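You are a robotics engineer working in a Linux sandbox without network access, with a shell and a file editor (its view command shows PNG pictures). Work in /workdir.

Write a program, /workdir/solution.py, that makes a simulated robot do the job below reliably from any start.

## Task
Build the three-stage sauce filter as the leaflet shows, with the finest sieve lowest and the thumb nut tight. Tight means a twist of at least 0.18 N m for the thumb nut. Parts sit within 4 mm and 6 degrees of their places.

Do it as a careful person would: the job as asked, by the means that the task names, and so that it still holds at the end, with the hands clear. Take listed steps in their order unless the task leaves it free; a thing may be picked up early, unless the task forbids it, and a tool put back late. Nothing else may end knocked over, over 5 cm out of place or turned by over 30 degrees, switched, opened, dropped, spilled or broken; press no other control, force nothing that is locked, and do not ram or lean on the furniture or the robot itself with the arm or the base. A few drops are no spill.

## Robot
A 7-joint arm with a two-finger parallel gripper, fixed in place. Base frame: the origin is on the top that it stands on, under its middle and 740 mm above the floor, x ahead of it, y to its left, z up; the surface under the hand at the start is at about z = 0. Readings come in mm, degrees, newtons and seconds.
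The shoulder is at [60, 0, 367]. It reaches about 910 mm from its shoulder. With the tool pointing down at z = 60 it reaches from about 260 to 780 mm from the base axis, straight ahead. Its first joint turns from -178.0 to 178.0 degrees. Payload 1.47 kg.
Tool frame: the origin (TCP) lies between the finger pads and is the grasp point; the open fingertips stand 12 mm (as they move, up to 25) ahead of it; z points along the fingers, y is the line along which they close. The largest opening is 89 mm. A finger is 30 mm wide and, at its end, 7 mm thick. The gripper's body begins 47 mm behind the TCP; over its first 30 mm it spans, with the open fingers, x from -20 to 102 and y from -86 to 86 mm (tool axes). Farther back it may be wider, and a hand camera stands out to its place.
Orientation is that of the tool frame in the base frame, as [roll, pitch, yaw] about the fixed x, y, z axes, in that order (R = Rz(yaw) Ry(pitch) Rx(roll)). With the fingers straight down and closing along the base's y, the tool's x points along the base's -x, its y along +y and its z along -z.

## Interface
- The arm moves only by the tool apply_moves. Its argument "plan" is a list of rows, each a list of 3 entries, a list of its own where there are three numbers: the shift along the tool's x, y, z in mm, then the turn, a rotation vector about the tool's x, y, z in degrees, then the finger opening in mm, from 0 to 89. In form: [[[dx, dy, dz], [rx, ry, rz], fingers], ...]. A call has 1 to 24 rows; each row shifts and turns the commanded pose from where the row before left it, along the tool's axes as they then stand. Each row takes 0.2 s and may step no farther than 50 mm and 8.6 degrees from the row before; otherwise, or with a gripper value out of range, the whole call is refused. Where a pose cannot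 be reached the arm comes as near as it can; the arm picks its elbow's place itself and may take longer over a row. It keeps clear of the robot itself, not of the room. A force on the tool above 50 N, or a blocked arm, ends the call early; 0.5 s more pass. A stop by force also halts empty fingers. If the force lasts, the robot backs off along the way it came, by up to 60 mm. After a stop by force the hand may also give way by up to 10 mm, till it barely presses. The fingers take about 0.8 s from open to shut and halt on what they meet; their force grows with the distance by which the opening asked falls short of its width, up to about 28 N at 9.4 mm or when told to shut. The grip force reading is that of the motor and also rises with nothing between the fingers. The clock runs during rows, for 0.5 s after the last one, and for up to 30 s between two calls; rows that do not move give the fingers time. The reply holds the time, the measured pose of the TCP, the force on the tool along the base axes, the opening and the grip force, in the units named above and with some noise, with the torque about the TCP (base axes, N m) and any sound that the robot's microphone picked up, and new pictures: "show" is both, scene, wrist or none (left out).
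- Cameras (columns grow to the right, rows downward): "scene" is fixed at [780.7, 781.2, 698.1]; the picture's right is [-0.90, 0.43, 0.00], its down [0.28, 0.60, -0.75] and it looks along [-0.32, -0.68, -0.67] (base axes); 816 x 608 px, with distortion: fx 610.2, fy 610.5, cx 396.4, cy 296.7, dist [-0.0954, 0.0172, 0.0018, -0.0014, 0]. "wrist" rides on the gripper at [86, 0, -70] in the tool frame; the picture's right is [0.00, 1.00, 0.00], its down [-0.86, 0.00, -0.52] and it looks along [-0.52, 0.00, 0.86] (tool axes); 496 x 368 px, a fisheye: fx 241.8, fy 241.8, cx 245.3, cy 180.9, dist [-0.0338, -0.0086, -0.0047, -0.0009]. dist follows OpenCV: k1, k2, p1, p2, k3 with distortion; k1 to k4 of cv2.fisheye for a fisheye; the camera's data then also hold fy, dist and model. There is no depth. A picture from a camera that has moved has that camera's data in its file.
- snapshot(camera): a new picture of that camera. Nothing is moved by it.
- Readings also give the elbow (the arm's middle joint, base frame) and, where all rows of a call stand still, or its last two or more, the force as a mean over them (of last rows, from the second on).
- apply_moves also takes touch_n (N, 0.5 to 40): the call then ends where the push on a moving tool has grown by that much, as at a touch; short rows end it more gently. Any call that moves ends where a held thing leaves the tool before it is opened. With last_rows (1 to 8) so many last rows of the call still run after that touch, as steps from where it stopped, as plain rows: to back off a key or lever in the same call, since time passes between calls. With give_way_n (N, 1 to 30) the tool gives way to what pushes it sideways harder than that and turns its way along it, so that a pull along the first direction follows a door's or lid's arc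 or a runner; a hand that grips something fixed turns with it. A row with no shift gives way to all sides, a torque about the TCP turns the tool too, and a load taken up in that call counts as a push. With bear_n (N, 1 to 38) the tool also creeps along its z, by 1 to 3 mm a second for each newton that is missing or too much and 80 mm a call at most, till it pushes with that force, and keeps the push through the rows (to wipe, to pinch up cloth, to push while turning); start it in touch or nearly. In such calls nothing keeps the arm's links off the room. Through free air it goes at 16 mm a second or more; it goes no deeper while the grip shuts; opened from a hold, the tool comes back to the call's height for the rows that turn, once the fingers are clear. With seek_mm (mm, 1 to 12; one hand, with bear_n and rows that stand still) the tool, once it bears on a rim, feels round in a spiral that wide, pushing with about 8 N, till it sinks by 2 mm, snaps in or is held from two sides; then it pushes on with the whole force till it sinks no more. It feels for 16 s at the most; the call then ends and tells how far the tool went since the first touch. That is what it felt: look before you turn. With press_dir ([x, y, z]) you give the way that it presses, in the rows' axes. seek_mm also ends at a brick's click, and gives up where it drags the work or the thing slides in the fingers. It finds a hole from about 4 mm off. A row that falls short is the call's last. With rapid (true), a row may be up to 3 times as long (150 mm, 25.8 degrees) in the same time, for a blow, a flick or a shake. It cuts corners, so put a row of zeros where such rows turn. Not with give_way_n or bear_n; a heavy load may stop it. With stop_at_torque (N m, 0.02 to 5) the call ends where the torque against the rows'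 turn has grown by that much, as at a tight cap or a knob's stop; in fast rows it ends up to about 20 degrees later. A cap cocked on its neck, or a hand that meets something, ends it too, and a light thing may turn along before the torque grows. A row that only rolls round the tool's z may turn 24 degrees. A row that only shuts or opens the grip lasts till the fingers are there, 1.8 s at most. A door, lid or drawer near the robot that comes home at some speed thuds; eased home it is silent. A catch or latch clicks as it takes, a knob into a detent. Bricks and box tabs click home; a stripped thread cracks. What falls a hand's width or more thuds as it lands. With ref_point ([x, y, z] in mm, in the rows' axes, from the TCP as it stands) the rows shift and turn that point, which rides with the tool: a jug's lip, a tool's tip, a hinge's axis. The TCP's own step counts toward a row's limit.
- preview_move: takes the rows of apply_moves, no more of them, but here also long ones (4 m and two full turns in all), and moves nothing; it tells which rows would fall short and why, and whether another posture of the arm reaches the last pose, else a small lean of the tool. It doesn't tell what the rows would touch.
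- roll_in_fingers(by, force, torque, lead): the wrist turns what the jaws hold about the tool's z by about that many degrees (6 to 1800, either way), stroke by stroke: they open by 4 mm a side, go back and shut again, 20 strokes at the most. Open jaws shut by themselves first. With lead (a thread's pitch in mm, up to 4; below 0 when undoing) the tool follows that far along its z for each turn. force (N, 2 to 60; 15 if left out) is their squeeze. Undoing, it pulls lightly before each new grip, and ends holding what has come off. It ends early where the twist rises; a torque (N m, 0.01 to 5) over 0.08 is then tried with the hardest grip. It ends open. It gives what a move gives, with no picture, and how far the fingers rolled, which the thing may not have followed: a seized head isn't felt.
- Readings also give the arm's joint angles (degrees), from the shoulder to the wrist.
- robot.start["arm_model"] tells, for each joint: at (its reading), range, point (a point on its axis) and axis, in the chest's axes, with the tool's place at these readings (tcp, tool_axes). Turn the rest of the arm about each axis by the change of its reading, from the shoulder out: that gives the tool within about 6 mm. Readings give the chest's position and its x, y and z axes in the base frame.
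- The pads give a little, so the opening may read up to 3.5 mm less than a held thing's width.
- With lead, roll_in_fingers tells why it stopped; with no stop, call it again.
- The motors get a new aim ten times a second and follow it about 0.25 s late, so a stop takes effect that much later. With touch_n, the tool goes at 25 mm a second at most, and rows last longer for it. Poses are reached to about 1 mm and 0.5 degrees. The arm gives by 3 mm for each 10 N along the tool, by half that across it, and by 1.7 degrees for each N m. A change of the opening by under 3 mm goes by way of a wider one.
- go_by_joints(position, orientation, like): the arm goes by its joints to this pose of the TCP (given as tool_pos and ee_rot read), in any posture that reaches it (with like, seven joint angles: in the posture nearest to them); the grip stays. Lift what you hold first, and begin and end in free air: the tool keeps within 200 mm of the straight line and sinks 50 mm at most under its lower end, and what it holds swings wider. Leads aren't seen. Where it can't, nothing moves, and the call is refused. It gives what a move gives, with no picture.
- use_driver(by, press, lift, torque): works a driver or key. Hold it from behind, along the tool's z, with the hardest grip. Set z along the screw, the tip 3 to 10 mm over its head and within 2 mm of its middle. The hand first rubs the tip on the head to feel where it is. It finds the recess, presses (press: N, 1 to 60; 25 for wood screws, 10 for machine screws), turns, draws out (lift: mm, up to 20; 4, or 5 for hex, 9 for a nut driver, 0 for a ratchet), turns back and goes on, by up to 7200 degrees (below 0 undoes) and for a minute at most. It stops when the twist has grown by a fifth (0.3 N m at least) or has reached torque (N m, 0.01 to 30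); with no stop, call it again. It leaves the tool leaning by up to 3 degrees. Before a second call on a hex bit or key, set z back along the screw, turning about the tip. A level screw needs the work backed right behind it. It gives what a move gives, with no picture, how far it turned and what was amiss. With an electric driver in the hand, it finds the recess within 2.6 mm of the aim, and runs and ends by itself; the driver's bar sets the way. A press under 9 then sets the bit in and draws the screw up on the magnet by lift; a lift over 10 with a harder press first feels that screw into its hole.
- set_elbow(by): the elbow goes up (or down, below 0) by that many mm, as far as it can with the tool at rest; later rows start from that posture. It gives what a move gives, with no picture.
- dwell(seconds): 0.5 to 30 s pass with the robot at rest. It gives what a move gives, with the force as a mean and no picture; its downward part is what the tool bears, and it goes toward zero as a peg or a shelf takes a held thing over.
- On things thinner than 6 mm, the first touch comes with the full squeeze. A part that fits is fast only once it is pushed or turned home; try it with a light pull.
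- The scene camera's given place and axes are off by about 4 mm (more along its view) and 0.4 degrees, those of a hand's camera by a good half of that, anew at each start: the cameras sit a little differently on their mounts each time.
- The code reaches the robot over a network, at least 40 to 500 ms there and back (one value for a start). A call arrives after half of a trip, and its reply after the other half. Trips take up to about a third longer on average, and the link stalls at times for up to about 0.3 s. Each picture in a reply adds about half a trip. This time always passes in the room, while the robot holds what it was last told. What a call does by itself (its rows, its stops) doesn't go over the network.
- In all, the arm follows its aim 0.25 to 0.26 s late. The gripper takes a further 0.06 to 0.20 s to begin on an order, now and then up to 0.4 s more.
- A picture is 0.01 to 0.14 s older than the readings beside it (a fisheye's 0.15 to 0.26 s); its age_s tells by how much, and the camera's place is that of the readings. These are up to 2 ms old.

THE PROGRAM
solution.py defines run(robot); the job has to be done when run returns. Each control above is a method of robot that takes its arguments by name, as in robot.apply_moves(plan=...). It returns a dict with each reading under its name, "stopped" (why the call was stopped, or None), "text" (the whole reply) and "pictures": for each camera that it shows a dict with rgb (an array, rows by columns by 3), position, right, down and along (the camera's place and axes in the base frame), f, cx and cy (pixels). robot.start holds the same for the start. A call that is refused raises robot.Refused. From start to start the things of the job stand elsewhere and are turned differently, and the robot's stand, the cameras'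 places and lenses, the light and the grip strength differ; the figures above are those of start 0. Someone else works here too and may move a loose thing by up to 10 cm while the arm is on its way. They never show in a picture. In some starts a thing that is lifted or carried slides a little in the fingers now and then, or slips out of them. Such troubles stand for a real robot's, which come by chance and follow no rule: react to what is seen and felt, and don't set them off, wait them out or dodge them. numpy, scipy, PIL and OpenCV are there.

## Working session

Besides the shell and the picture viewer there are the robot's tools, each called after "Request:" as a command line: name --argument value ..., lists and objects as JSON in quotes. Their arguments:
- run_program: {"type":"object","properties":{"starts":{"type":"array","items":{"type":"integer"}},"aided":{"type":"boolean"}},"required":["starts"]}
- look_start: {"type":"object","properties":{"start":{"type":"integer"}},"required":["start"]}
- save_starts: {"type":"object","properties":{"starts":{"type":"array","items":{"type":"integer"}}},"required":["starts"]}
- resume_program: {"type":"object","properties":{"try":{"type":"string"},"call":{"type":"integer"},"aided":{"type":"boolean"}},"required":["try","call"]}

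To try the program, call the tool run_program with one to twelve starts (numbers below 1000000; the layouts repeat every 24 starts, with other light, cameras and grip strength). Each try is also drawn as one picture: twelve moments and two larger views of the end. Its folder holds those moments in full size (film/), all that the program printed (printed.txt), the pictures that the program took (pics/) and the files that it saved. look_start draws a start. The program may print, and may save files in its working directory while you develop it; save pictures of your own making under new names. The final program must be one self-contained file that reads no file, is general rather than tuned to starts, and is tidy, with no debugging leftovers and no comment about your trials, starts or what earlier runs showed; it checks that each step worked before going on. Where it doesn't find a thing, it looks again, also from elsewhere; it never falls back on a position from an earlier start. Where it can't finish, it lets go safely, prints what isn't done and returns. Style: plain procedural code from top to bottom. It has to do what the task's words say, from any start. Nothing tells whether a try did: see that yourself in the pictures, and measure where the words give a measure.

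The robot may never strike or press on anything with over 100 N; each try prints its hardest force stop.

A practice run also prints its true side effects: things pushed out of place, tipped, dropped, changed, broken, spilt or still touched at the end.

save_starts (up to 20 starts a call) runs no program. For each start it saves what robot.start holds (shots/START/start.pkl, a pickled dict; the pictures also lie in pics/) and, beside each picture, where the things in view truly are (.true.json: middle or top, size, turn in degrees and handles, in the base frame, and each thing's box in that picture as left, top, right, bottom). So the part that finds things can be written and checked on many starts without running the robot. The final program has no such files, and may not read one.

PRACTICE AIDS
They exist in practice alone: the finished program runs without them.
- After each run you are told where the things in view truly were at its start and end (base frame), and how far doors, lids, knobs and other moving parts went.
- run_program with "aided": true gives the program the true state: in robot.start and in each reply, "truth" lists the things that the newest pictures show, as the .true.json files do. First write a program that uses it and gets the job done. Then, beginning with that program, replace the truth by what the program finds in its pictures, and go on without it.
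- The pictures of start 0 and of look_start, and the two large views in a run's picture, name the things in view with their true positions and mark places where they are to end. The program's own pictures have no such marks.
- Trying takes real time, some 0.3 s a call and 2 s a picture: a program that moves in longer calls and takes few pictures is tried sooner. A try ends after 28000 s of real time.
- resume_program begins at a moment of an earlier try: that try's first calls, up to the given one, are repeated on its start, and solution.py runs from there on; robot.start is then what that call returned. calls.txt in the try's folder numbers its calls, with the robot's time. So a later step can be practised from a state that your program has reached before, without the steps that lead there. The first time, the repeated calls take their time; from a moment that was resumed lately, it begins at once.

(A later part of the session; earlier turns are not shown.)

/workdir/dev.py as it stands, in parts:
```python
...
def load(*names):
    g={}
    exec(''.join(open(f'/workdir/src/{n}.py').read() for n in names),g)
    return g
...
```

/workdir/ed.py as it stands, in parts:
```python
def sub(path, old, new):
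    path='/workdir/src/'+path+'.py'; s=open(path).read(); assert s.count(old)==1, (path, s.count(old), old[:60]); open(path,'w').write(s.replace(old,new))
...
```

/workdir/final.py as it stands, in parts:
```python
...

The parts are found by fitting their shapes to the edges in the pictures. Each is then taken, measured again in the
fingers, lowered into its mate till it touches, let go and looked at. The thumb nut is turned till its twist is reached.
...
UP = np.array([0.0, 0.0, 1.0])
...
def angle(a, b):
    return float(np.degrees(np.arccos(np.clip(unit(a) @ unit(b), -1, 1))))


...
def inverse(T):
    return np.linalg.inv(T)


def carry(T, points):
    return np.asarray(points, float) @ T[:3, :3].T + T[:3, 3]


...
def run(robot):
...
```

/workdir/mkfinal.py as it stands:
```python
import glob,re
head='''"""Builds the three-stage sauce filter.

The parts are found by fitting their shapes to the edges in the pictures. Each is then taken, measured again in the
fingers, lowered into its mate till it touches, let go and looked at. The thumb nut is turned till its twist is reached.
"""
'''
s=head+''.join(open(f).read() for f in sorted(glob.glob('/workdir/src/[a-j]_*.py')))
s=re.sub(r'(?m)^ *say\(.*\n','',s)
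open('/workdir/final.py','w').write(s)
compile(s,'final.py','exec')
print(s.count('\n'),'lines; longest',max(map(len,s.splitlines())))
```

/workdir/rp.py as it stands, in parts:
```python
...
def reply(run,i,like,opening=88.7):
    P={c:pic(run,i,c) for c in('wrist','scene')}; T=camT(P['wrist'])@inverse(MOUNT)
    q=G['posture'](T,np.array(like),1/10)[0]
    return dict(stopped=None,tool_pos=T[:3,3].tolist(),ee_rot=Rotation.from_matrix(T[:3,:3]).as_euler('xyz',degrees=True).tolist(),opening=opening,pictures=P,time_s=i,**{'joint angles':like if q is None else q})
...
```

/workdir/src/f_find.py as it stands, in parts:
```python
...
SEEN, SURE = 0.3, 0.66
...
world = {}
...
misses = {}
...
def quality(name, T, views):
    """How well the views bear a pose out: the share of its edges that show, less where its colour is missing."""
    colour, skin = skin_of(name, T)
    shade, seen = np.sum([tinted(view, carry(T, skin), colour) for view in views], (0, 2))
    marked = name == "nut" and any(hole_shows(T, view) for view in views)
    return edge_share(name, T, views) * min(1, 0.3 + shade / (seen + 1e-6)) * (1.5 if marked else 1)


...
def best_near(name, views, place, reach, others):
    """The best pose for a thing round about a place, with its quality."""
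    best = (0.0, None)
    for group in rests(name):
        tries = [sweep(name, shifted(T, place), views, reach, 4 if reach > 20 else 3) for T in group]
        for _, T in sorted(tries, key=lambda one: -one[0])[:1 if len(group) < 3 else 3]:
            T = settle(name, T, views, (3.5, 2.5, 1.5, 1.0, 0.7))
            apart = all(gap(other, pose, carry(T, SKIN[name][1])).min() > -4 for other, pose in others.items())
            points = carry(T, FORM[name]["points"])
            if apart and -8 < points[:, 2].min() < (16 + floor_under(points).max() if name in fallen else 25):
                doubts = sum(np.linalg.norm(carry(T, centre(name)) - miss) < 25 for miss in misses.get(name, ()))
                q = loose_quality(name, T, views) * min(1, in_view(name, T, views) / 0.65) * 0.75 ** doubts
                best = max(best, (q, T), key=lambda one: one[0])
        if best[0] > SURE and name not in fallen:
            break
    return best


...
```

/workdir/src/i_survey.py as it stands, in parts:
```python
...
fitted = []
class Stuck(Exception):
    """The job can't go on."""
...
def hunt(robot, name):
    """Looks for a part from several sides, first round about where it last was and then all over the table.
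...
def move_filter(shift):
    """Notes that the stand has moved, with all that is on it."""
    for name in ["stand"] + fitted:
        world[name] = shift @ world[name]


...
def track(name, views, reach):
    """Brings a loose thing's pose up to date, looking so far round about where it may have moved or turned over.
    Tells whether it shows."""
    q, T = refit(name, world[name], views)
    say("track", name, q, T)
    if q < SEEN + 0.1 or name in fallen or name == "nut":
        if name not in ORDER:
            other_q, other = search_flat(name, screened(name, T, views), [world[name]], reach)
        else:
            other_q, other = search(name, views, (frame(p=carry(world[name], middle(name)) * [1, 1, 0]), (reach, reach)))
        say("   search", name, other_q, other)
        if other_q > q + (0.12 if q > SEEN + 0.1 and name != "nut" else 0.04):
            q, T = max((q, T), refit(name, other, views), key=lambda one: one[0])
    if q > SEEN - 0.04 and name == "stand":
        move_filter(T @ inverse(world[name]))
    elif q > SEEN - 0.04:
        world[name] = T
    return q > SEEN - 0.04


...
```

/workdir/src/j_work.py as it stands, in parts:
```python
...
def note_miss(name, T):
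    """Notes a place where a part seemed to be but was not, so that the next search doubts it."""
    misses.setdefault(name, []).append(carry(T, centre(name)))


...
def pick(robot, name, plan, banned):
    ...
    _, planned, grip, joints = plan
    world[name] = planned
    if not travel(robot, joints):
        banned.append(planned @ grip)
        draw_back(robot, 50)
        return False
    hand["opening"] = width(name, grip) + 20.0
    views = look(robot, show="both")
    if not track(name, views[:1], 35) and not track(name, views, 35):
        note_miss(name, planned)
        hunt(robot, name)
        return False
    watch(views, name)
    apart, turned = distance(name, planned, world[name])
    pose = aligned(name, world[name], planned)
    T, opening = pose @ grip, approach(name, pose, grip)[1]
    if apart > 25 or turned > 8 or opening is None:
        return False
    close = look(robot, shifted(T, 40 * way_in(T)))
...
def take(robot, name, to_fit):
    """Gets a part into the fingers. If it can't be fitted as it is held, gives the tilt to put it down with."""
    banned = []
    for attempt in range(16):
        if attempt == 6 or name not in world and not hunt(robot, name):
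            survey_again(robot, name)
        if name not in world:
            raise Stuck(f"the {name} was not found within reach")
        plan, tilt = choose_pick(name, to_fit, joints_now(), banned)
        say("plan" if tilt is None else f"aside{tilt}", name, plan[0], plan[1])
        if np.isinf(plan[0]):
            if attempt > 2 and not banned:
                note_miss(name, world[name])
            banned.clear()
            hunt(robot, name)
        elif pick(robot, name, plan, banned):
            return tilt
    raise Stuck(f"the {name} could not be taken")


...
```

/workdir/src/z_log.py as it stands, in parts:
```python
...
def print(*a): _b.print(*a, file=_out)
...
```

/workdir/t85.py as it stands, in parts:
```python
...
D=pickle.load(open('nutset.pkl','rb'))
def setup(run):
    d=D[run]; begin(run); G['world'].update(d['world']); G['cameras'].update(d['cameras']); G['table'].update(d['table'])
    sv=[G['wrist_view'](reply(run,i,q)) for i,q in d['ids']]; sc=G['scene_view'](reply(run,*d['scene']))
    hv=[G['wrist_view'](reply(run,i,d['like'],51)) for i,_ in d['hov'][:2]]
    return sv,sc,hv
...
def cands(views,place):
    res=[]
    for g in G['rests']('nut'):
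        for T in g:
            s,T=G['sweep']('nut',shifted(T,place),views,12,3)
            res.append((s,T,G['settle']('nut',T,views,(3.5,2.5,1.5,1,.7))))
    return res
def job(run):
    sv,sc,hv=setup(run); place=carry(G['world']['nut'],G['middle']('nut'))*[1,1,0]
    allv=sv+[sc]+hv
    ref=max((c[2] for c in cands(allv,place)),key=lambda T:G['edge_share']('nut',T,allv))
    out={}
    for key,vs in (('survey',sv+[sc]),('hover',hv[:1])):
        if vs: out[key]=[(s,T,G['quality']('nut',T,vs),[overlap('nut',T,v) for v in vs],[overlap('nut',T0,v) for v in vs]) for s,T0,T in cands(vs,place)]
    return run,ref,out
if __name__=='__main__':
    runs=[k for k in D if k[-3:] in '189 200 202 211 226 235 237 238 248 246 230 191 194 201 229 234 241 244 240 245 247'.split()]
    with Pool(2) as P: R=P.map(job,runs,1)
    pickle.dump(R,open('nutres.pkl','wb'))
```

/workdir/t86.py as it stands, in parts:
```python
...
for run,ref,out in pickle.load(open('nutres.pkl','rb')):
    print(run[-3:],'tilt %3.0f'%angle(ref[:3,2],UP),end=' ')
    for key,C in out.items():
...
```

```bash
cd /workdir && cat > t87.py <<'E'
from t85 import *
REF={r:ref for r,ref,_ in pickle.load(open('nutres.pkl','rb'))}
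def job(run):
    sv,sc,hv=setup(run); ref=REF[run]; place=carry(G['world']['nut'],G['middle']('nut'))*[1,1,0]; s=run[-3:]+' tilt %3.0f'%angle(ref[:3,2],UP)
    d=D[run]; sets=[('survey',sv+[sc])]
    if hv:
        rep=reply(run,d['hov'][0][0],d['like'],51); sets+=[('hover',hv[:1]),('hov+survey',hv[:1]+sv+[sc])]
        if rep['pictures']['scene'] is not None: sets+=[('hov+scene',[hv[0],G['scene_view'](rep)])]
    for key,vs in sets:
        C=cands(vs,place); q=np.array([G['quality']('nut',c[2],vs) for c in C]); a=np.array([angle(c[2][:3,2],ref[:3,2]) for c in C]); sw=np.array([c[0] for c in C])
        rank=np.zeros(len(C),int)
        for g in (slice(0,2),slice(2,38),slice(38,74)): rank[g]=np.argsort(np.argsort(-sw[g]))
        ok=(a<15)&(q>q[a<15].max()-.02)
        s+=f' | {key} {q[a<15].max():.2f}/{q[a>30].max():.2f} r{rank[ok].min()}'
    return s
if __name__=='__main__':
    with Pool(2) as P:
        for s in P.imap(job,[r for r in REF if angle(REF[r][:3,2],UP)>20 or r[-3:] in('229','245')]): print(s)
E
time OMP_NUM_THREADS=1 OPENBLAS_NUM_THREADS=1 python t87.py; cat src/g_plan.py
```

```text
189 tilt  65 | survey 0.34/0.33 r6 | hover 0.42/0.37 r0 | hov+survey 0.37/0.28 r2 | hov+scene 0.40/0.33 r0
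200 tilt  89 | survey 0.38/0.34 r0 | hover 0.36/0.35 r0 | hov+survey 0.26/0.24 r0 | hov+scene 0.32/0.26 r0
202 tilt  67 | survey 0.47/0.35 r0
211 tilt  70 | survey 0.35/0.30 r0 | hover 0.29/0.28 r2 | hov+survey 0.32/0.28 r0
226 tilt  65 | survey 0.49/0.39 r0 | hover 0.36/0.28 r0 | hov+survey 0.45/0.31 r0 | hov+scene 0.43/0.26 r0
229 tilt   2 | survey 0.55/0.41 r0 | hover 0.49/0.44 r0 | hov+survey 0.54/0.42 r0 | hov+scene 0.52/0.44 r0
235 tilt  68 | survey 0.34/0.26 r0 | hover 0.59/0.44 r0 | hov+survey 0.35/0.25 r0 | hov+scene 0.48/0.35 r0
237 tilt  66 | survey 0.37/0.33 r4 | hover 0.41/0.28 r6 | hov+survey 0.37/0.31 r2 | hov+scene 0.39/0.24 r3
238 tilt  67 | survey 0.33/0.29 r4 | hover 0.31/0.18 r16 | hov+survey 0.25/0.23 r3 | hov+scene 0.30/0.20 r4
245 tilt   3 | survey 0.60/0.34 r0 | hover 0.40/0.32 r0 | hov+survey 0.56/0.31 r0 | hov+scene 0.50/0.32 r0
246 tilt  63 | survey 0.35/0.36 r9 | hover 0.44/0.24 r14 | hov+survey 0.28/0.26 r9 | hov+scene 0.33/0.20 r11
248 tilt  90 | survey 0.41/0.31 r0 | hover 0.36/0.36 r0 | hov+survey 0.29/0.25 r0 | hov+scene 0.37/0.29 r0


# ---------------------------------------------------------------- planning

# Each part's mate, where it ends along the mate's x axis, its height in the end, and how far it goes in.
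JOINT = {
    "jar": ("stand", SEAT, 13, 4), "sleeve": ("stand", 0, 13, 116), "arm": ("stand", 0, 95, 34), "nut": ("arm", 0, 121, 8),
    "funnel": ("arm", SEAT, 69, 34), "blue": ("funnel", 0, 114, 7), "yellow": ("blue", 0, 132, 7),
    "red": ("yellow", 0, 150, 7), "cup": ("red", 0, 167.6, 7), "plate": ("cup", 0, 175.5, 35), "lid": ("cup", 0, 203.3, 7),
}

# Each part's width in the fingers, the height of the fingertips on it, how much higher they go when the hand leans,
# and how far the hand may lean as it fits the part.
GRIP = {
    "jar": (54, 20, 4, 60), "sleeve": (26.4, 52, 0, 60), "arm": (26, 9.5, 8, 40), "nut": (33, 6, 12, 0),
    "funnel": (58, 37, 12, 40), "blue": (58, 9.5, 8, 40), "yellow": (58, 9.5, 8, 40), "red": (58, 9.5, 8, 40),
    "cup": (58, 16, 4, 60), "plate": (13, 13, 0, 10), "lid": (20, 12.5, 14, 30),
}

# For a part that is taken from the side or from below: its greatest width, the height at which it has that,
# and the tilt at which it is put down on its way to being upright.
BELLY = {
    "jar": (54, 28, 90), "sleeve": (26.4, 41, 90), "arm": (26, 15, 0), "nut": (33, 16.5, 90), "funnel": (58, 43, 90),
    "blue": (58, 15.5, 90), "yellow": (58, 15.5, 90), "red": (58, 15.5, 90), "cup": (58, 25, 90),
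    "plate": (49.5, 1.2, 40), "lid": (60, 8, 70),
}
HOVER = 90.0
hand = {"opening": 89.0, "part": None}


def skin_points(boxes, step):
    """Points all over some boxes."""
    points = []
    for box in boxes:
        axes = [np.linspace(low, high, int(np.ceil((high - low) / step)) + 1) for low, high in box.T]
        grid = np.stack(np.meshgrid(*axes), -1).reshape(-1, 3)
        points.append(grid[box_gap(box, grid) > -0.01])
    return np.vstack(points)


PALM_POINTS = skin_points(PALM, 20)
SIZE = {name: np.linalg.norm(form["points"], axis=1).max() for name, form in FORM.items()}


@lru_cache(64)
def hand_points(opening):
    return np.vstack([skin_points(pads(opening), 7.5), skin_points(fingers(opening)[2:], 14), PALM_POINTS])


def room(points, skip=()):
    """The least distance of points from the table, the robot's base and all things but some; 40 at the most."""
    points = points.reshape(-1, 3)
    low, high = points.min(0), points.max(0)
    least = min(40, low[2] + 1, fixture_gap(points[::7]).min() - 5)
    if np.linalg.norm(np.clip([0, 40], low[:2], high[:2]) - [0, 40]) < 270:
        least = min(least, robot_gap(points).min() - 3)
    for name, T in world.items():
        reach = SIZE[name] + least + 5
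        if least > 0 and name not in skip and np.linalg.norm(np.clip(T[:3, 3], low, high) - T[:3, 3]) < reach:
            offsets = points - T[:3, 3]
            near = points[np.einsum("ij,ij->i", offsets, offsets) < reach ** 2]
            bore = -drum_gap(26, 9, 99, carry(inverse(T), near)) if name == "cup" else -np.inf
            least = min(least, np.maximum(gap(name, T, near), bore).min(initial=least))
    return least


def hand_room(poses, opening, skip):
    """The least distance of the hand, in some poses, from all things but some. The thin post is looked at on its own."""
    least = room(np.array([carry(T, hand_points(opening)) for T in poses]), skip)
    if "stand" in world:
        post = np.vstack([carry(inverse(T) @ world["stand"], np.outer(np.linspace(20, 122, 18), UP)) for T in poses])
        least = min(least, *(box_gap(box, post).min() - 7 for box in fingers(opening) + PALM))
    return least


def link_room(joints):
    """The least distance of the arm's links from the table and all that is round it."""
    links = forward(joints)[1].reshape(-1, 3)
    near = [gap(name, T, links).min() for name, T in world.items()
            if np.linalg.norm(links - T[:3, 3], axis=1).min() < SIZE[name] + 100]
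    return min(links[:, 2].min(), fixture_gap(links).min(), *near) - 52


def posture(T, near, weight=1 / 150):
    """The best joint angles for a pose and their cost; None and infinity if it is out of reach."""
    q = postures(T)
    if not len(q):
        return None, np.inf
    cost = strain(q) + (((q - near) * weight) ** 2).sum(1)
    return q[cost.argmin()], cost.min()


def landing(T, rise, near):
    """Joint angles from which the tool comes down to a pose by a rise, and their cost."""
    low, cost = posture(T, near, 1 / 200)
    if low is None:
        return None, np.inf
    high, more = posture(shifted(T, rise), low, 1 / 60)
    if high is None:
        return None, np.inf
    way = np.linspace(low, low + (high - low) * max(1, HOVER / np.linalg.norm(rise)), 8)
    return high, (cost + more) / 2 + (max(0, 22 - singular_gap(way).min()) / 6) ** 2


def width(name, grip):
    """How wide a part is where a grip has it."""
    return (GRIP if grip[2, 2] < -0.42 else BELLY)[name][0]


def hold(name, azimuth, lean, higher, deeper):
    """The tool's pose in a part's axes for one way of holding it. A leaning hand may reach past the part's axis."""
    R = turn(UP, azimuth) @ DOWNWARD @ turn([0, 1, 0], lean)
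    if abs(lean) <= 60:
        _, height, extra, _ = GRIP[name]
        tip = (height + higher + extra * abs(np.sin(np.radians(lean)))) * UP + deeper * R[:, 2] * [1, 1, 0]
    else:
        tip = BELLY[name][1] * UP + higher * R[:, 0] + deeper * R[:, 2]
    return frame(R, tip - fingertip(width(name, R)) * R[:, 2])


def depths(lean):
    """The choices for how high and how deep the fingers take a part, each with its cost."""
    if abs(lean) > 60:
        return [(higher, deeper, abs(higher) / 8 + (9 - deeper) / 5) for higher in (0, 6, -6, 11, -11) for deeper in (9, 4, 0)]
    shallow = 2 * np.sin(np.radians(lean)) ** 2
    return [(0, 0, shallow), (3, 0, shallow + 1)] + [(0, 8, 0)] * (lean != 0) + [(0, -7, 8)] * (abs(lean) >= 40)


def way_in(T):
    """The direction, nearest to straight up, in which the open fingers pass a part."""
    return unit(UP - T[2, 1] * T[:3, 1])


def cramped(clear, least):
    return np.inf if clear < least else 6 / (clear - least + 1) - 6 / (41 - least)


def gape(name, grip):
    """The opening with which the fingers leave a part."""
    return width(name, grip) + (6 if name == "plate" else 10)


def approach(name, pose, grip):
    """What it costs to bring the open fingers down to a grip on a part, and how far to open them for it."""
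    T, shut, best = pose @ grip, width(name, grip), (np.inf, None)
    for opening, least, cost in ((shut + 20, 2.5, 0), (shut + 8, 0.5, 5)):
        if cost < best[0]:
            way = [shifted(T, rise * way_in(T)) for rise in (0, 15, 35, 60, HOVER)]
            clear = min(hand_room(way, opening, [name]), hand_room([T], shut, [name]))
            best = min(best, (cost + cramped(clear, least), opening), key=lambda one: one[0])
    return best


def place_cost(name, pose, grip, rise, near):
    """What it costs to bring a held part down to a pose; also gives the joint angles to start from."""
    joints, cost = landing(pose @ grip, rise * UP, near)
    if joints is None or link_room(joints) < 15:
        return np.inf, None
    way = [shifted(pose @ grip, z * UP) for z in np.linspace(0, max(rise, 60), 4)]
    return cost + cramped(hand_room(way, gape(name, grip), [name, "cup"] if name == "plate" else [name]), 1.5), joints


def best_place(name, grip, goal, rise, near):
    """The best way to turn a held part about the upright at a goal: cost, the part's pose, joint angles.
    A part that is laid on its side is to point so that the hand can stand it up afterwards."""
    turns = [0] if name == "arm" and rise > 40 else range(0, 360, 15)
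    options, best = [], (np.inf, None, None)
    for T in (moved(goal, np.r_[0, 0, 0, 0, 0, a], carry(goal, centre(name))) for a in turns):
        again = frame(turn(UP, bearing(-T[:3, 2])) @ DOWNWARD @ turn([0, 1, 0], 55), T[:3, 3])
        later = landing(again, HOVER * UP, near)[1] if T[2, 2] < 0.1 else 0
        options.append((landing(T @ grip, rise * UP, near)[1] + later, later, T))
    for least, later, T in sorted(options, key=lambda one: one[0]):
        if least >= best[0]:
            break
        cost, joints = place_cost(name, T, grip, rise, near)
        best = min(best, (cost + later, T, joints), key=lambda one: one[0])
    return best


def upright(name, T):
    """A round part's pose, turned so that its y axis is level."""
    if name == "arm" or abs(T[2, 2]) > 0.9999:
        return T
    y = unit(np.cross(UP, T[:3, 2]))
    return frame(np.array([np.cross(y, T[:3, 2]), y, T[:3, 2]]).T, T[:3, 3])


def seat(name):
    """Where a part belongs, going by its mate's pose."""
    mate, offset, height, depth = JOINT[name]
    mouth = carry(world[mate], [offset, 0, height + depth - world[mate][2, 3]])
    return frame(turn(UP, bearing(world["stand"][:3, 0])), [mouth[0], mouth[1], height])


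def free_spot(name, tried=()):
    """A place on the table or a board, in easy reach and clear of everything, where a part can rest for a while."""
    size = np.linalg.norm(FORM[name]["points"] - centre(name), axis=1).max()
    places = carry(world["stand"], spots(np.array([50.0, 0, 0]), (190, 380), 15)).reshape(-1, 3)
    edge, places[:, 2] = board_gap(places), floor_under(places)
    clear = np.min([gap(other, T, places + z * UP) for other, T in world.items() for z in (10, 40, 110)
                    if other != name and "board" not in other], 0) - size
    from_stack = np.linalg.norm(places - carry(world["stand"], [50, 0, 0]), axis=1)
    reach = np.linalg.norm(places - arm["shoulder"] * [1, 1, 0], axis=1)
    score = np.minimum(clear, 70) + np.minimum(clear - 12, 0) * 10 + np.minimum(from_stack, 190) / 3 - abs(reach - 450) / 4
    score -= 100 * ((edge > -size - 5) & (edge < size + 25)) + np.linalg.norm(places - world[name][:3, 3], axis=1) / 25
    for place in tried:
        score -= 200 * (np.linalg.norm(places - place, axis=1) < 100)
    if "leaflet" in world:
        score += np.minimum(gap("leaflet", world["leaflet"], places + 150 * UP), 220) / 5
    return places[score.argmax()]


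def best_rest(name, grip, spot, tilt, near):
    """The best way to put a held part down on a spot, tilted so far toward where the hand would be upright."""
    R = turn(np.cross(UP, grip[:3, 2]), tilt)
    return best_place(name, grip, resting(name, R, centre(name), spot + (6 if tilt else 0) * UP), 40, near)


def best_pick(name, spot, tilt, most_lean, near, banned):
    """The best way to take a part so that it can be put on a spot with a tilt or, with no spot, be fitted.
    Gives the cost, the part's pose, the tool's pose in the part's axes and the joint angles above it."""
    poses = [upright(name, world[name])]
    if name == "sleeve":
        poses.append(poses[0] @ frame(turn([0, 1, 0], 180), [0, 0, 82]))
    options = []
    for T in poses:
        for azimuth in range(0, 360, 90 if name == "arm" else 15):
            for lean in range(-most_lean, most_lean + 1, 10):
                pose = T @ hold(name, azimuth, lean, 0, -7)
                if pose[2, 2] < -0.35 and not any(np.abs(pose - old)[:3, :3].max() < 0.15 for old in banned):
                    cost = landing(pose, HOVER * way_in(pose), near)[1]
                    cost += ((abs(lean) - tilt) / 25) ** 2 + (angle(pose[:3, 2], -UP) / 35) ** 2 * (tilt > 0)
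                    options += [(cost + more, T, (azimuth, lean, *depth)) for *depth, more in depths(lean)]
    best, places = (np.inf, None, None, None), {}
    for cost, T, way in sorted(options, key=lambda one: one[0]):
        if cost + min(places.values(), default=0) * 0.5 >= best[0] or cost > 25:
            break
        grip = hold(name, *way)
        joints = landing(T @ grip, HOVER * way_in(T @ grip), near)[0]
        cost += np.inf if joints is None else approach(name, T, grip)[0]
        if cost < best[0]:
            key = way if name == "arm" else way[1:]
            if key not in places:
                places[key] = (best_place(name, grip, seat(name), JOINT[name][3] + 25, near) if spot is None else
                               best_rest(name, grip, spot, tilt, near))[0]
            cost += places[key] + cramped(link_room(joints), 12)
            best = min(best, (cost, T, grip, joints), key=lambda one: one[0])
    return best


def choose_pick(name, to_fit, near, banned):
    """The best way to take a part, and a tilt if it can't be fitted as it is then held. It is then to be put down
    somewhere else with that tilt: upright if it can be, or else on its side, or at the least as it lies."""
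    best, rest = (np.inf, None, None, None), None
    if to_fit:
        best = best_pick(name, None, 0, GRIP[name][3], near, banned)
    lying, ways = angle(world[name][:3, 2], UP), [(0, 60, 8)]
    if lying > 45:
        ways.append((BELLY[name][2], 150, 24))
        ways += [(tilt, 170, 15 + tilt / 6) for tilt in TUMBLED.get(name, ()) if 100 < tilt < lying + 20]
    for tilt, most_lean, detour in ways:
        if best[0] > detour + 3:
            cost, *plan = best_pick(name, free_spot(name), tilt, most_lean, near, banned)
            if cost + detour < best[0]:
                best, rest = (cost + detour, *plan), tilt
    return best, rest


def awkward_parts(near):
    """The parts that lie on the stand, or that will be hard to get at once the filter grows beside them."""
    now, names = dict(world), []
    for name in ORDER:
        if name in now:
            on_stand = gap("stand", now["stand"], carry(now[name], FORM[name]["points"])).min() < 8
            names += [name] if on_stand or choose_pick(name, True, near, [])[0][0] > 20 else []
        world[name] = seat(name)
    world.clear()
    world.update(now)
    return names


def posture_room(joints):
    """The least distance of the arm, the hand and what it holds from everything else."""
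    T, name = forward(joints)[0][0], hand["part"]
    least = min(link_room(joints), hand_room([T], hand["reply"]["opening"], [name]))
    return min(least, room(carry(T @ inverse(hand["grip"]), FORM[name]["points"][::4]), [name])) if name else least


def leg_room(a, b, ends):
    """By how much a way that goes straight in the joints is clear. Less room is asked for near the ends of the route."""
    q = np.linspace(a, b, int(np.abs(b - a)[:6].max() / 4 + abs(b - a)[6] / 15) + 3)
    poses = forward(q)[0]
    tcp = poses[:, :3, 3]
    stray = np.linalg.norm(tcp - np.linspace(tcp[0], tcp[-1], len(q)), axis=1).max()
    if tcp[:, 2].min() < min(tcp[0, 2], tcp[-1, 2]) - 40 or stray > 170:
        return -np.inf
    least = np.inf
    for joints, T in zip(q[1:], poses[1:]):
        wanted = min(25, *(clear - 3 + 0.15 * np.linalg.norm(T[:3, 3] - place) for place, clear in ends))
        least = min(least, posture_room(joints) - wanted)
        if least < -25:
            return -np.inf
    return least


def stopovers(q):
    """Postures near a given one, with the hand lifted, drawn toward the robot or turned more upright."""
    T = forward(q)[0][0]
    out = (T[:3, 3] - arm["shoulder"]) * [1, 1, 0]
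    reach, found = np.linalg.norm(out), []
    for R in (T[:3, :3], swing(T[:3, 2], unit(T[:3, 2] - 2 * UP)) @ T[:3, :3]):
        for height in (190, 260, 330, 400):
            for most in (900, 560, 400):
                place = arm["shoulder"] * [1, 1, 0] + unit(out) * np.clip(reach, 270, most) + max(height, T[2, 3]) * UP
                joints, cost = posture(frame(R, place), q, 1 / 45)
                if cost < 14 and all(np.abs(joints - other).max() > 4 for other in found + [q]):
                    found.append(joints)
    return found


def route(start, end):
    """The shortest row of postures that takes the arm to another one clear of everything, or else the clearest."""
    ends = [(forward(q)[0][0, :3, 3], posture_room(q)) for q in (start, end)]
    if leg_room(start, end, ends) >= 0:
        return [end]
    early, halfway, late = (stopovers(start + share * (end - start)) for share in (0, 0.5, 1))
    ways = [[]] + [[q] for q in early + halfway + late] + [[a, b] for a in early for b in halfway + late]
    ways += [[a, b] for a in halfway for b in late] + [[a, b, c] for a in early[::2] for b in halfway[::2] for c in late[::2]]
    ways.sort(key=lambda via: np.linalg.norm(np.diff([start, *via, end], axis=0)[:, :6], axis=1).sum() + 15 * len(via))
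    legs, best = {}, (-np.inf, None)
    for via in ways:
        least = np.inf
        for a, b in zip([start, *via], [*via, end]):
            if least > best[0] and (id(a), id(b)) not in legs:
                legs[id(a), id(b)] = leg_room(a, b, ends)
            least = min(least, legs.get((id(a), id(b)), -np.inf))
        best = max(best, (least, [*via, end]), key=lambda one: one[0])
        if best[0] >= 0 or len(legs) > 300:
            break
    say("route", "", best[0], None)
    return best[1]
real	0m40.215s
user	1m15.864s
sys	0m0.283s
```

```bash
cd /workdir && python - <<'E'
from ed import *
sub('src/f_find.py','''    """The best pose for a thing round about a place, with its quality."""''','''    """The best pose for a thing round about a place, with its quality. The nut has much the same outline however
    it lies, so all its poses are fitted."""''')
sub('src/f_find.py','''[:1 if len(group) < 3 else 3]:''','''[:None if name == "nut" else 1 if len(group) < 3 else 3]:''')
sub('src/i_survey.py','''    if q > SEEN - 0.04 and name == "stand":
        move_filter(T @ inverse(world[name]))
    elif q > SEEN - 0.04:
        world[name] = T
    return q > SEEN - 0.04
''','''    shows = q > SEEN - (0.08 if name == "nut" else 0.04)
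    if shows and name == "stand":
        move_filter(T @ inverse(world[name]))
    elif shows:
        world[name] = T
    return shows
''')
sub('src/j_work.py','''    if not track(name, views[:1], 35) and not track(name, views, 35):
        note_miss(name, planned)
''','''    if not any(track(name, views[:count], 35) for count in ((2, 1) if name == "nut" else (1, 2))):
        banned.append(planned @ grip)
        note_miss(name, planned)
''')
sub('src/j_work.py','''        if name not in world:
            raise Stuck(f"the {name} was not found within reach")
''','''        if name not in world and not (misses.pop(name, None) and hunt(robot, name)):
            raise Stuck(f"the {name} was not found within reach")
''')
E
cat ed.py; diff -r src src_bak11 | grep -c '^[<>]'
cat > t88.py <<'E'
from t85 import *
import time
def job(run):
    sv,sc,hv=setup(run); d=D[run]; W=G['world']; old=W['nut']; place=carry(old,G['middle']('nut'))*[1,1,0]; allv=sv+[sc]+hv
    ref=max((c[2] for c in cands(allv,place)),key=lambda T:G['edge_share']('nut',T,allv))
    t=time.time(); q,T=G['search']('nut',sv+[sc],G['strip']()); W['nut']=T=G['refit']('nut',T,sv)[1]
    s=run[-3:]+' tilt %3.0f old err %3.0f | survey q%.2f err %3.0f %.0fs'%(angle(ref[:3,2],UP),angle(ref[:3,2],old[:3,2]),q,angle(ref[:3,2],T[:3,2]),time.time()-t)
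    if hv:
        rep=reply(run,d['hov'][0][0],d['like'],51)
        if rep['pictures']['scene'] is not None:
            for n in ('jar','sleeve','arm'): W[n]=G['seat'](n)
            L=[]; G['say']=lambda t,n,q,T:L.append(round(q,2)); t=time.time()
            ok=G['track']('nut',[hv[0],G['scene_view'](rep)],35)
            s+=f' | track {ok} {np.array(L)} err %.1f mm %.0f deg %.0fs'%(*G['distance']('nut',W['nut'],ref),time.time()-t)
    return s
if __name__=='__main__':
    with Pool(2) as P:
        for s in P.imap(job,D): print(s)
E
time OMP_NUM_THREADS=1 OPENBLAS_NUM_THREADS=1 python t88.py
```

```text
def sub(path, old, new):
    path='/workdir/src/'+path+'.py'; s=open(path).read(); assert s.count(old)==1, (path, s.count(old), old[:60]); open(path,'w').write(s.replace(old,new))
def between(path, a, b, new):
    path='/workdir/src/'+path+'.py'; s=open(path).read(); i=s.index(a); j=s.index(b,i) if b else len(s); open(path,'w').write(s[:i]+new+s[j:])
0
189 tilt  65 old err 104 | survey q0.34 err   1 5s | track True [0.38 0.39] err 0.8 mm 1 deg 2s
191 tilt   1 old err   1 | survey q0.53 err   1 2s | track True [0.53 0.49] err 1.0 mm 1 deg 1s
192 tilt   2 old err   2 | survey q0.58 err   2 2s | track True [0.44 0.35] err 1.7 mm 2 deg 3s
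193 tilt   5 old err   5 | survey q0.48 err   5 2s | track True [0.34 0.37] err 1.3 mm 5 deg 3s
194 tilt   1 old err   1 | survey q0.55 err   1 2s | track True [0.45 0.45] err 2.3 mm 1 deg 1s
195 tilt   1 old err   1 | survey q0.54 err   1 2s | track True [0.52 0.51] err 0.7 mm 1 deg 1s
196 tilt   2 old err   2 | survey q0.53 err   2 2s | track True [0.51 0.47] err 0.5 mm 2 deg 1s
197 tilt   4 old err   4 | survey q0.55 err   4 2s | track True [0.44 0.45] err 1.2 mm 4 deg 1s
198 tilt  63 old err  63 | survey q0.37 err  63 5s | track False [0.13 0.26] err 7.7 mm 63 deg 2s
199 tilt   2 old err   2 | survey q0.65 err   2 2s | track True [0.52 0.54] err 2.0 mm 2 deg 1s
200 tilt  89 old err   1 | survey q0.37 err   1 4s | track True [0.28 0.33] err 1.7 mm 1 deg 3s
201 tilt   3 old err   3 | survey q0.57 err   3 2s | track True [0.39 0.37] err 1.2 mm 3 deg 3s
202 tilt  67 old err   1 | survey q0.38 err   1 4s
203 tilt   1 old err   1 | survey q0.45 err   1 2s | track True [0.37 0.37] err 2.4 mm 1 deg 2s
204 tilt   3 old err   3 | survey q0.48 err   3 2s | track True [0.36 0.46] err 2.7 mm 3 deg 1s
205 tilt   1 old err   1 | survey q0.47 err   1 2s | track True [0.43 0.42] err 3.2 mm 1 deg 2s
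206 tilt   2 old err   2 | survey q0.50 err   2 2s | track True [0.48 0.42] err 2.0 mm 2 deg 1s
207 tilt   2 old err   2 | survey q0.55 err   2 2s | track True [0.42 0.43] err 1.0 mm 2 deg 1s
208 tilt   5 old err   5 | survey q0.49 err   5 2s | track True [0.33 0.42] err 1.7 mm 5 deg 1s
209 tilt   2 old err   2 | survey q0.52 err   2 2s | track True [0.55 0.43] err 2.2 mm 2 deg 1s
210 tilt   2 old err   2 | survey q0.45 err   2 2s | track True [0.52 0.41] err 1.2 mm 2 deg 2s
211 tilt  70 old err   2 | survey q0.32 err   2 5s
212 tilt   2 old err   2 | survey q0.64 err   2 2s | track True [0.44 0.54] err 3.2 mm 2 deg 1s
225 tilt   4 old err   4 | survey q0.58 err   4 2s | track True [0.38 0.37] err 1.9 mm 4 deg 3s
226 tilt  65 old err   3 | survey q0.39 err   3 5s | track True [0.4  0.36] err 0.1 mm 2 deg 2s
227 tilt   0 old err   0 | survey q0.45 err   0 2s | track True [0.51 0.5 ] err 0.4 mm 0 deg 1s
228 tilt   2 old err   2 | survey q0.49 err   2 2s | track True [0.29 0.4 ] err 0.3 mm 2 deg 3s
229 tilt   2 old err   2 | survey q0.45 err   2 2s | track True [0.48 0.41] err 2.1 mm 2 deg 3s
230 tilt   2 old err   2 | survey q0.54 err   2 2s | track True [0.37 0.35] err 1.3 mm 2 deg 2s
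231 tilt   3 old err   3 | survey q0.63 err   3 2s | track True [0.47 0.48] err 0.8 mm 3 deg 1s
232 tilt   2 old err   2 | survey q0.52 err   2 2s | track True [0.37 0.43] err 1.1 mm 2 deg 1s
233 tilt   2 old err   2 | survey q0.47 err   2 2s | track True [0.37 0.43] err 2.4 mm 2 deg 1s
234 tilt   1 old err   1 | survey q0.47 err   1 2s | track True [0.4  0.43] err 2.8 mm 1 deg 1s
235 tilt  68 old err   2 | survey q0.33 err   2 4s | track True [0.47 0.34] err 0.3 mm 1 deg 2s
236 tilt   1 old err   1 | survey q0.65 err   1 2s | track True [0.52 0.55] err 1.2 mm 1 deg 1s
237 tilt  66 old err   2 | survey q0.37 err   2 5s | track True [0.37 0.39] err 2.0 mm 2 deg 3s
238 tilt  67 old err  67 | survey q0.31 err  67 5s | track False [0.12 0.2 ] err 9.6 mm 67 deg 2s
239 tilt   2 old err   2 | survey q0.49 err   2 2s | track True [0.47 0.48] err 2.5 mm 2 deg 1s
240 tilt   3 old err   3 | survey q0.61 err   3 2s | track True [0.48 0.46] err 0.8 mm 3 deg 1s
241 tilt   2 old err   2 | survey q0.49 err   2 2s | track True [0.51 0.44] err 0.6 mm 2 deg 1s
242 tilt   0 old err   0 | survey q0.54 err   0 2s | track True [0.51 0.48] err 1.8 mm 0 deg 1s
243 tilt   1 old err   1 | survey q0.58 err   1 2s | track True [0.47 0.51] err 2.1 mm 1 deg 1s
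244 tilt   2 old err   2 | survey q0.51 err   2 2s | track True [0.51 0.45] err 0.8 mm 2 deg 1s
245 tilt   3 old err   3 | survey q0.60 err   3 2s | track True [0.46 0.46] err 1.1 mm 3 deg 1s
246 tilt  63 old err  63 | survey q0.37 err  63 5s | track False [0.11 0.25] err 9.2 mm 63 deg 2s
247 tilt   1 old err   1 | survey q0.58 err   1 2s | track True [0.52 0.5 ] err 0.6 mm 1 deg 1s
248 tilt  90 old err   1 | survey q0.38 err   1 5s | track True [0.36 0.36] err 4.7 mm 2 deg 2sTraceback (most recent call last):
  File "<stdin>", line 2, in <module>
  File "/workdir/ed.py", line 2, in sub
    path='/workdir/src/'+path+'.py'; s=open(path).read(); assert s.count(old)==1, (path, s.count(old), old[:60]); open(path,'w').write(s.replace(old,new))
                                       ~~~~^^^^^^
FileNotFoundError: [Errno 2] No such file or directory: '/workdir/src/src/f_find.py.py'

real	3m4.217s
user	5m54.147s
sys	0m2.037s
```

```bash
cd /workdir && python - <<'E'
from ed import *
sub('f_find','''    """The best pose for a thing round about a place, with its quality."""''','''    """The best pose for a thing round about a place, with its quality. The nut has much the same outline however
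    it lies, so all its poses are fitted."""''')
sub('f_find','''[:1 if len(group) < 3 else 3]:''','''[:None if name == "nut" else 1 if len(group) < 3 else 3]:''')
sub('i_survey','''    if q > SEEN - 0.04 and name == "stand":
        move_filter(T @ inverse(world[name]))
    elif q > SEEN - 0.04:
        world[name] = T
    return q > SEEN - 0.04
''','''    shows = q > SEEN - (0.08 if name == "nut" else 0.04)
    if shows and name == "stand":
        move_filter(T @ inverse(world[name]))
    elif shows:
        world[name] = T
    return shows
''')
sub('j_work','''    if not track(name, views[:1], 35) and not track(name, views, 35):
        note_miss(name, planned)
''','''    if not any(track(name, views[:count], 35) for count in ((2, 1) if name == "nut" else (1, 2))):
        banned.append(planned @ grip)
        note_miss(name, planned)
''')
sub('j_work','''        if name not in world:
            raise Stuck(f"the {name} was not found within reach")
''','''        if name not in world and not (misses.pop(name, None) and hunt(robot, name)):
            raise Stuck(f"the {name} was not found within reach")
''')
E
diff -r src src_bak11 | grep -c '^[<>]'
time OMP_NUM_THREADS=1 OPENBLAS_NUM_THREADS=1 python t88.py > t88.out; awk '$3>20 || $10>10 || $14!="True"' t88.out; echo; awk '$3<=20' t88.out | awk '{print $1, $(NF-4), $(NF-2), $11, $NF}' | tr '\n' ';'
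```

```text
17
189 tilt  65 old err 104 | survey q0.34 err   1 20s | track True [0.38 0.39] err 0.8 mm 1 deg 10s
191 tilt   1 old err   1 | survey q0.53 err   1 10s | track True [0.53 0.49] err 1.0 mm 1 deg 5s
192 tilt   2 old err   2 | survey q0.58 err   2 9s | track True [0.44 0.35] err 1.7 mm 2 deg 11s
193 tilt   5 old err   5 | survey q0.48 err   5 9s | track True [0.34 0.37] err 1.3 mm 5 deg 11s
194 tilt   1 old err   1 | survey q0.55 err   1 9s | track True [0.45 0.45] err 2.3 mm 1 deg 5s
195 tilt   1 old err   1 | survey q0.54 err   1 10s | track True [0.51 0.51] err 0.7 mm 1 deg 5s
196 tilt   2 old err   2 | survey q0.54 err   2 9s | track True [0.51 0.47] err 0.5 mm 2 deg 5s
197 tilt   4 old err   4 | survey q0.55 err   4 9s | track True [0.44 0.45] err 1.2 mm 4 deg 5s
198 tilt  63 old err  63 | survey q0.41 err   1 19s | track True [0.31 0.47] err 8.7 mm 3 deg 5s
199 tilt   2 old err   2 | survey q0.65 err   2 9s | track True [0.51 0.54] err 2.1 mm 2 deg 5s
200 tilt  89 old err   1 | survey q0.37 err   1 19s | track True [0.28 0.33] err 1.7 mm 1 deg 11s
201 tilt   3 old err   3 | survey q0.57 err   3 9s | track True [0.39 0.37] err 1.2 mm 3 deg 10s
202 tilt  67 old err   1 | survey q0.38 err   1 18s
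203 tilt   1 old err   1 | survey q0.45 err   1 10s | track True [0.37 0.37] err 2.4 mm 1 deg 11s
204 tilt   3 old err   3 | survey q0.48 err   3 9s | track True [0.36 0.46] err 2.7 mm 3 deg 5s
205 tilt   1 old err   1 | survey q0.47 err   1 9s | track True [0.43 0.42] err 3.2 mm 1 deg 11s
206 tilt   2 old err   2 | survey q0.50 err   2 8s | track True [0.48 0.42] err 2.0 mm 2 deg 5s
207 tilt   2 old err   2 | survey q0.55 err   2 9s | track True [0.42 0.43] err 1.0 mm 2 deg 5s
208 tilt   5 old err   5 | survey q0.49 err   5 10s | track True [0.33 0.42] err 1.7 mm 5 deg 4s
209 tilt   2 old err   2 | survey q0.52 err   2 9s | track True [0.55 0.43] err 2.2 mm 2 deg 5s
210 tilt   2 old err   2 | survey q0.45 err   2 10s | track True [0.52 0.41] err 1.2 mm 2 deg 11s
211 tilt  70 old err   2 | survey q0.32 err   2 20s
212 tilt   2 old err   2 | survey q0.64 err   2 9s | track True [0.44 0.54] err 3.2 mm 2 deg 5s
225 tilt   4 old err   4 | survey q0.58 err   4 9s | track True [0.38 0.37] err 1.9 mm 4 deg 10s
226 tilt  65 old err   3 | survey q0.39 err   4 19s | track True [0.4  0.36] err 0.1 mm 2 deg 10s
227 tilt   0 old err   0 | survey q0.45 err   0 10s | track True [0.51 0.5 ] err 0.4 mm 0 deg 6s
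228 tilt   2 old err   2 | survey q0.49 err   2 8s | track True [0.29 0.4 ] err 0.4 mm 2 deg 11s
229 tilt   2 old err   2 | survey q0.45 err   2 9s | track True [0.48 0.41] err 2.1 mm 2 deg 11s
230 tilt   2 old err   2 | survey q0.54 err   2 9s | track True [0.37 0.35] err 1.3 mm 2 deg 11s
231 tilt   3 old err   3 | survey q0.63 err   3 9s | track True [0.47 0.48] err 0.8 mm 3 deg 6s
232 tilt   2 old err   2 | survey q0.52 err   2 10s | track True [0.37 0.43] err 1.1 mm 2 deg 6s
233 tilt   2 old err   2 | survey q0.47 err   2 9s | track True [0.36 0.43] err 2.4 mm 2 deg 5s
234 tilt   1 old err   1 | survey q0.47 err   1 9s | track True [0.4  0.43] err 2.8 mm 1 deg 4s
235 tilt  68 old err   2 | survey q0.33 err   2 18s | track True [0.47 0.35] err 0.3 mm 1 deg 11s
236 tilt   1 old err   1 | survey q0.65 err   1 9s | track True [0.52 0.55] err 1.2 mm 1 deg 5s
237 tilt  66 old err   2 | survey q0.37 err   2 21s | track True [0.37 0.39] err 2.0 mm 3 deg 11s
238 tilt  67 old err  67 | survey q0.33 err   2 21s | track True [0.26 0.31] err 0.5 mm 0 deg 10s
239 tilt   2 old err   2 | survey q0.49 err   2 9s | track True [0.47 0.49] err 2.5 mm 2 deg 5s
240 tilt   3 old err   3 | survey q0.61 err   3 9s | track True [0.48 0.46] err 0.8 mm 3 deg 5s
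241 tilt   2 old err   2 | survey q0.49 err   2 10s | track True [0.51 0.44] err 0.6 mm 2 deg 6s
242 tilt   0 old err   0 | survey q0.54 err   0 10s | track True [0.51 0.48] err 1.8 mm 0 deg 5s
243 tilt   1 old err   1 | survey q0.58 err   1 10s | track True [0.47 0.51] err 2.1 mm 1 deg 6s
244 tilt   2 old err   2 | survey q0.51 err   2 9s | track True [0.51 0.45] err 0.8 mm 2 deg 6s
245 tilt   3 old err   3 | survey q0.60 err   3 10s | track True [0.46 0.46] err 1.1 mm 3 deg 6s
246 tilt  63 old err  63 | survey q0.37 err  63 20s | track True [0.11 0.44] err 1.6 mm 3 deg 2s
247 tilt   1 old err   1 | survey q0.58 err   1 10s | track True [0.52 0.5 ] err 0.6 mm 1 deg 5s
248 tilt  90 old err   1 | survey q0.38 err   1 19s | track True [0.36 0.36] err 4.7 mm 2 deg 11s

191 1.0 1 1 5s;192 1.7 2 2 11s;193 1.3 5 5 11s;194 2.3 1 1 5s;195 0.7 1 1 5s;196 0.5 2 2 5s;197 1.2 4 4 5s;199 2.1 2 2 5s;201 1.2 3 3 10s;203 2.4 1 1 11s;204 2.7 3 3 5s;205 3.2 1 1 11s;206 2.0 2 2 5s;207 1.0 2 2 5s;208 1.7 5 5 4s;209 2.2 2 2 5s;210 1.2 2 2 11s;212 3.2 2 2 5s;225 1.9 4 4 10s;227 0.4 0 0 6s;228 0.4 2 2 11s;229 2.1 2 2 11s;230 1.3 2 2 11s;231 0.8 3 3 6s;232 1.1 2 2 6s;233 2.4 2 2 5s;234 2.8 1 1 4s;236 1.2 1 1 5s;239 2.5 2 2 5s;240 0.8 3 3 5s;241 0.6 2 2 6s;242 1.8 0 0 5s;243 2.1 1 1 6s;244 0.8 2 2 6s;245 1.1 3 3 6s;247 0.6 1 1 5s;
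real	8m48.200s
user	16m59.964s
sys	0m2.495s
```

```bash
cd /workdir && python mkfinal.py && python chk.py && cp final.py solution.py && cp final.py final_035.py
```

```text
2047 lines; longest 129
unused globals ['run']
```

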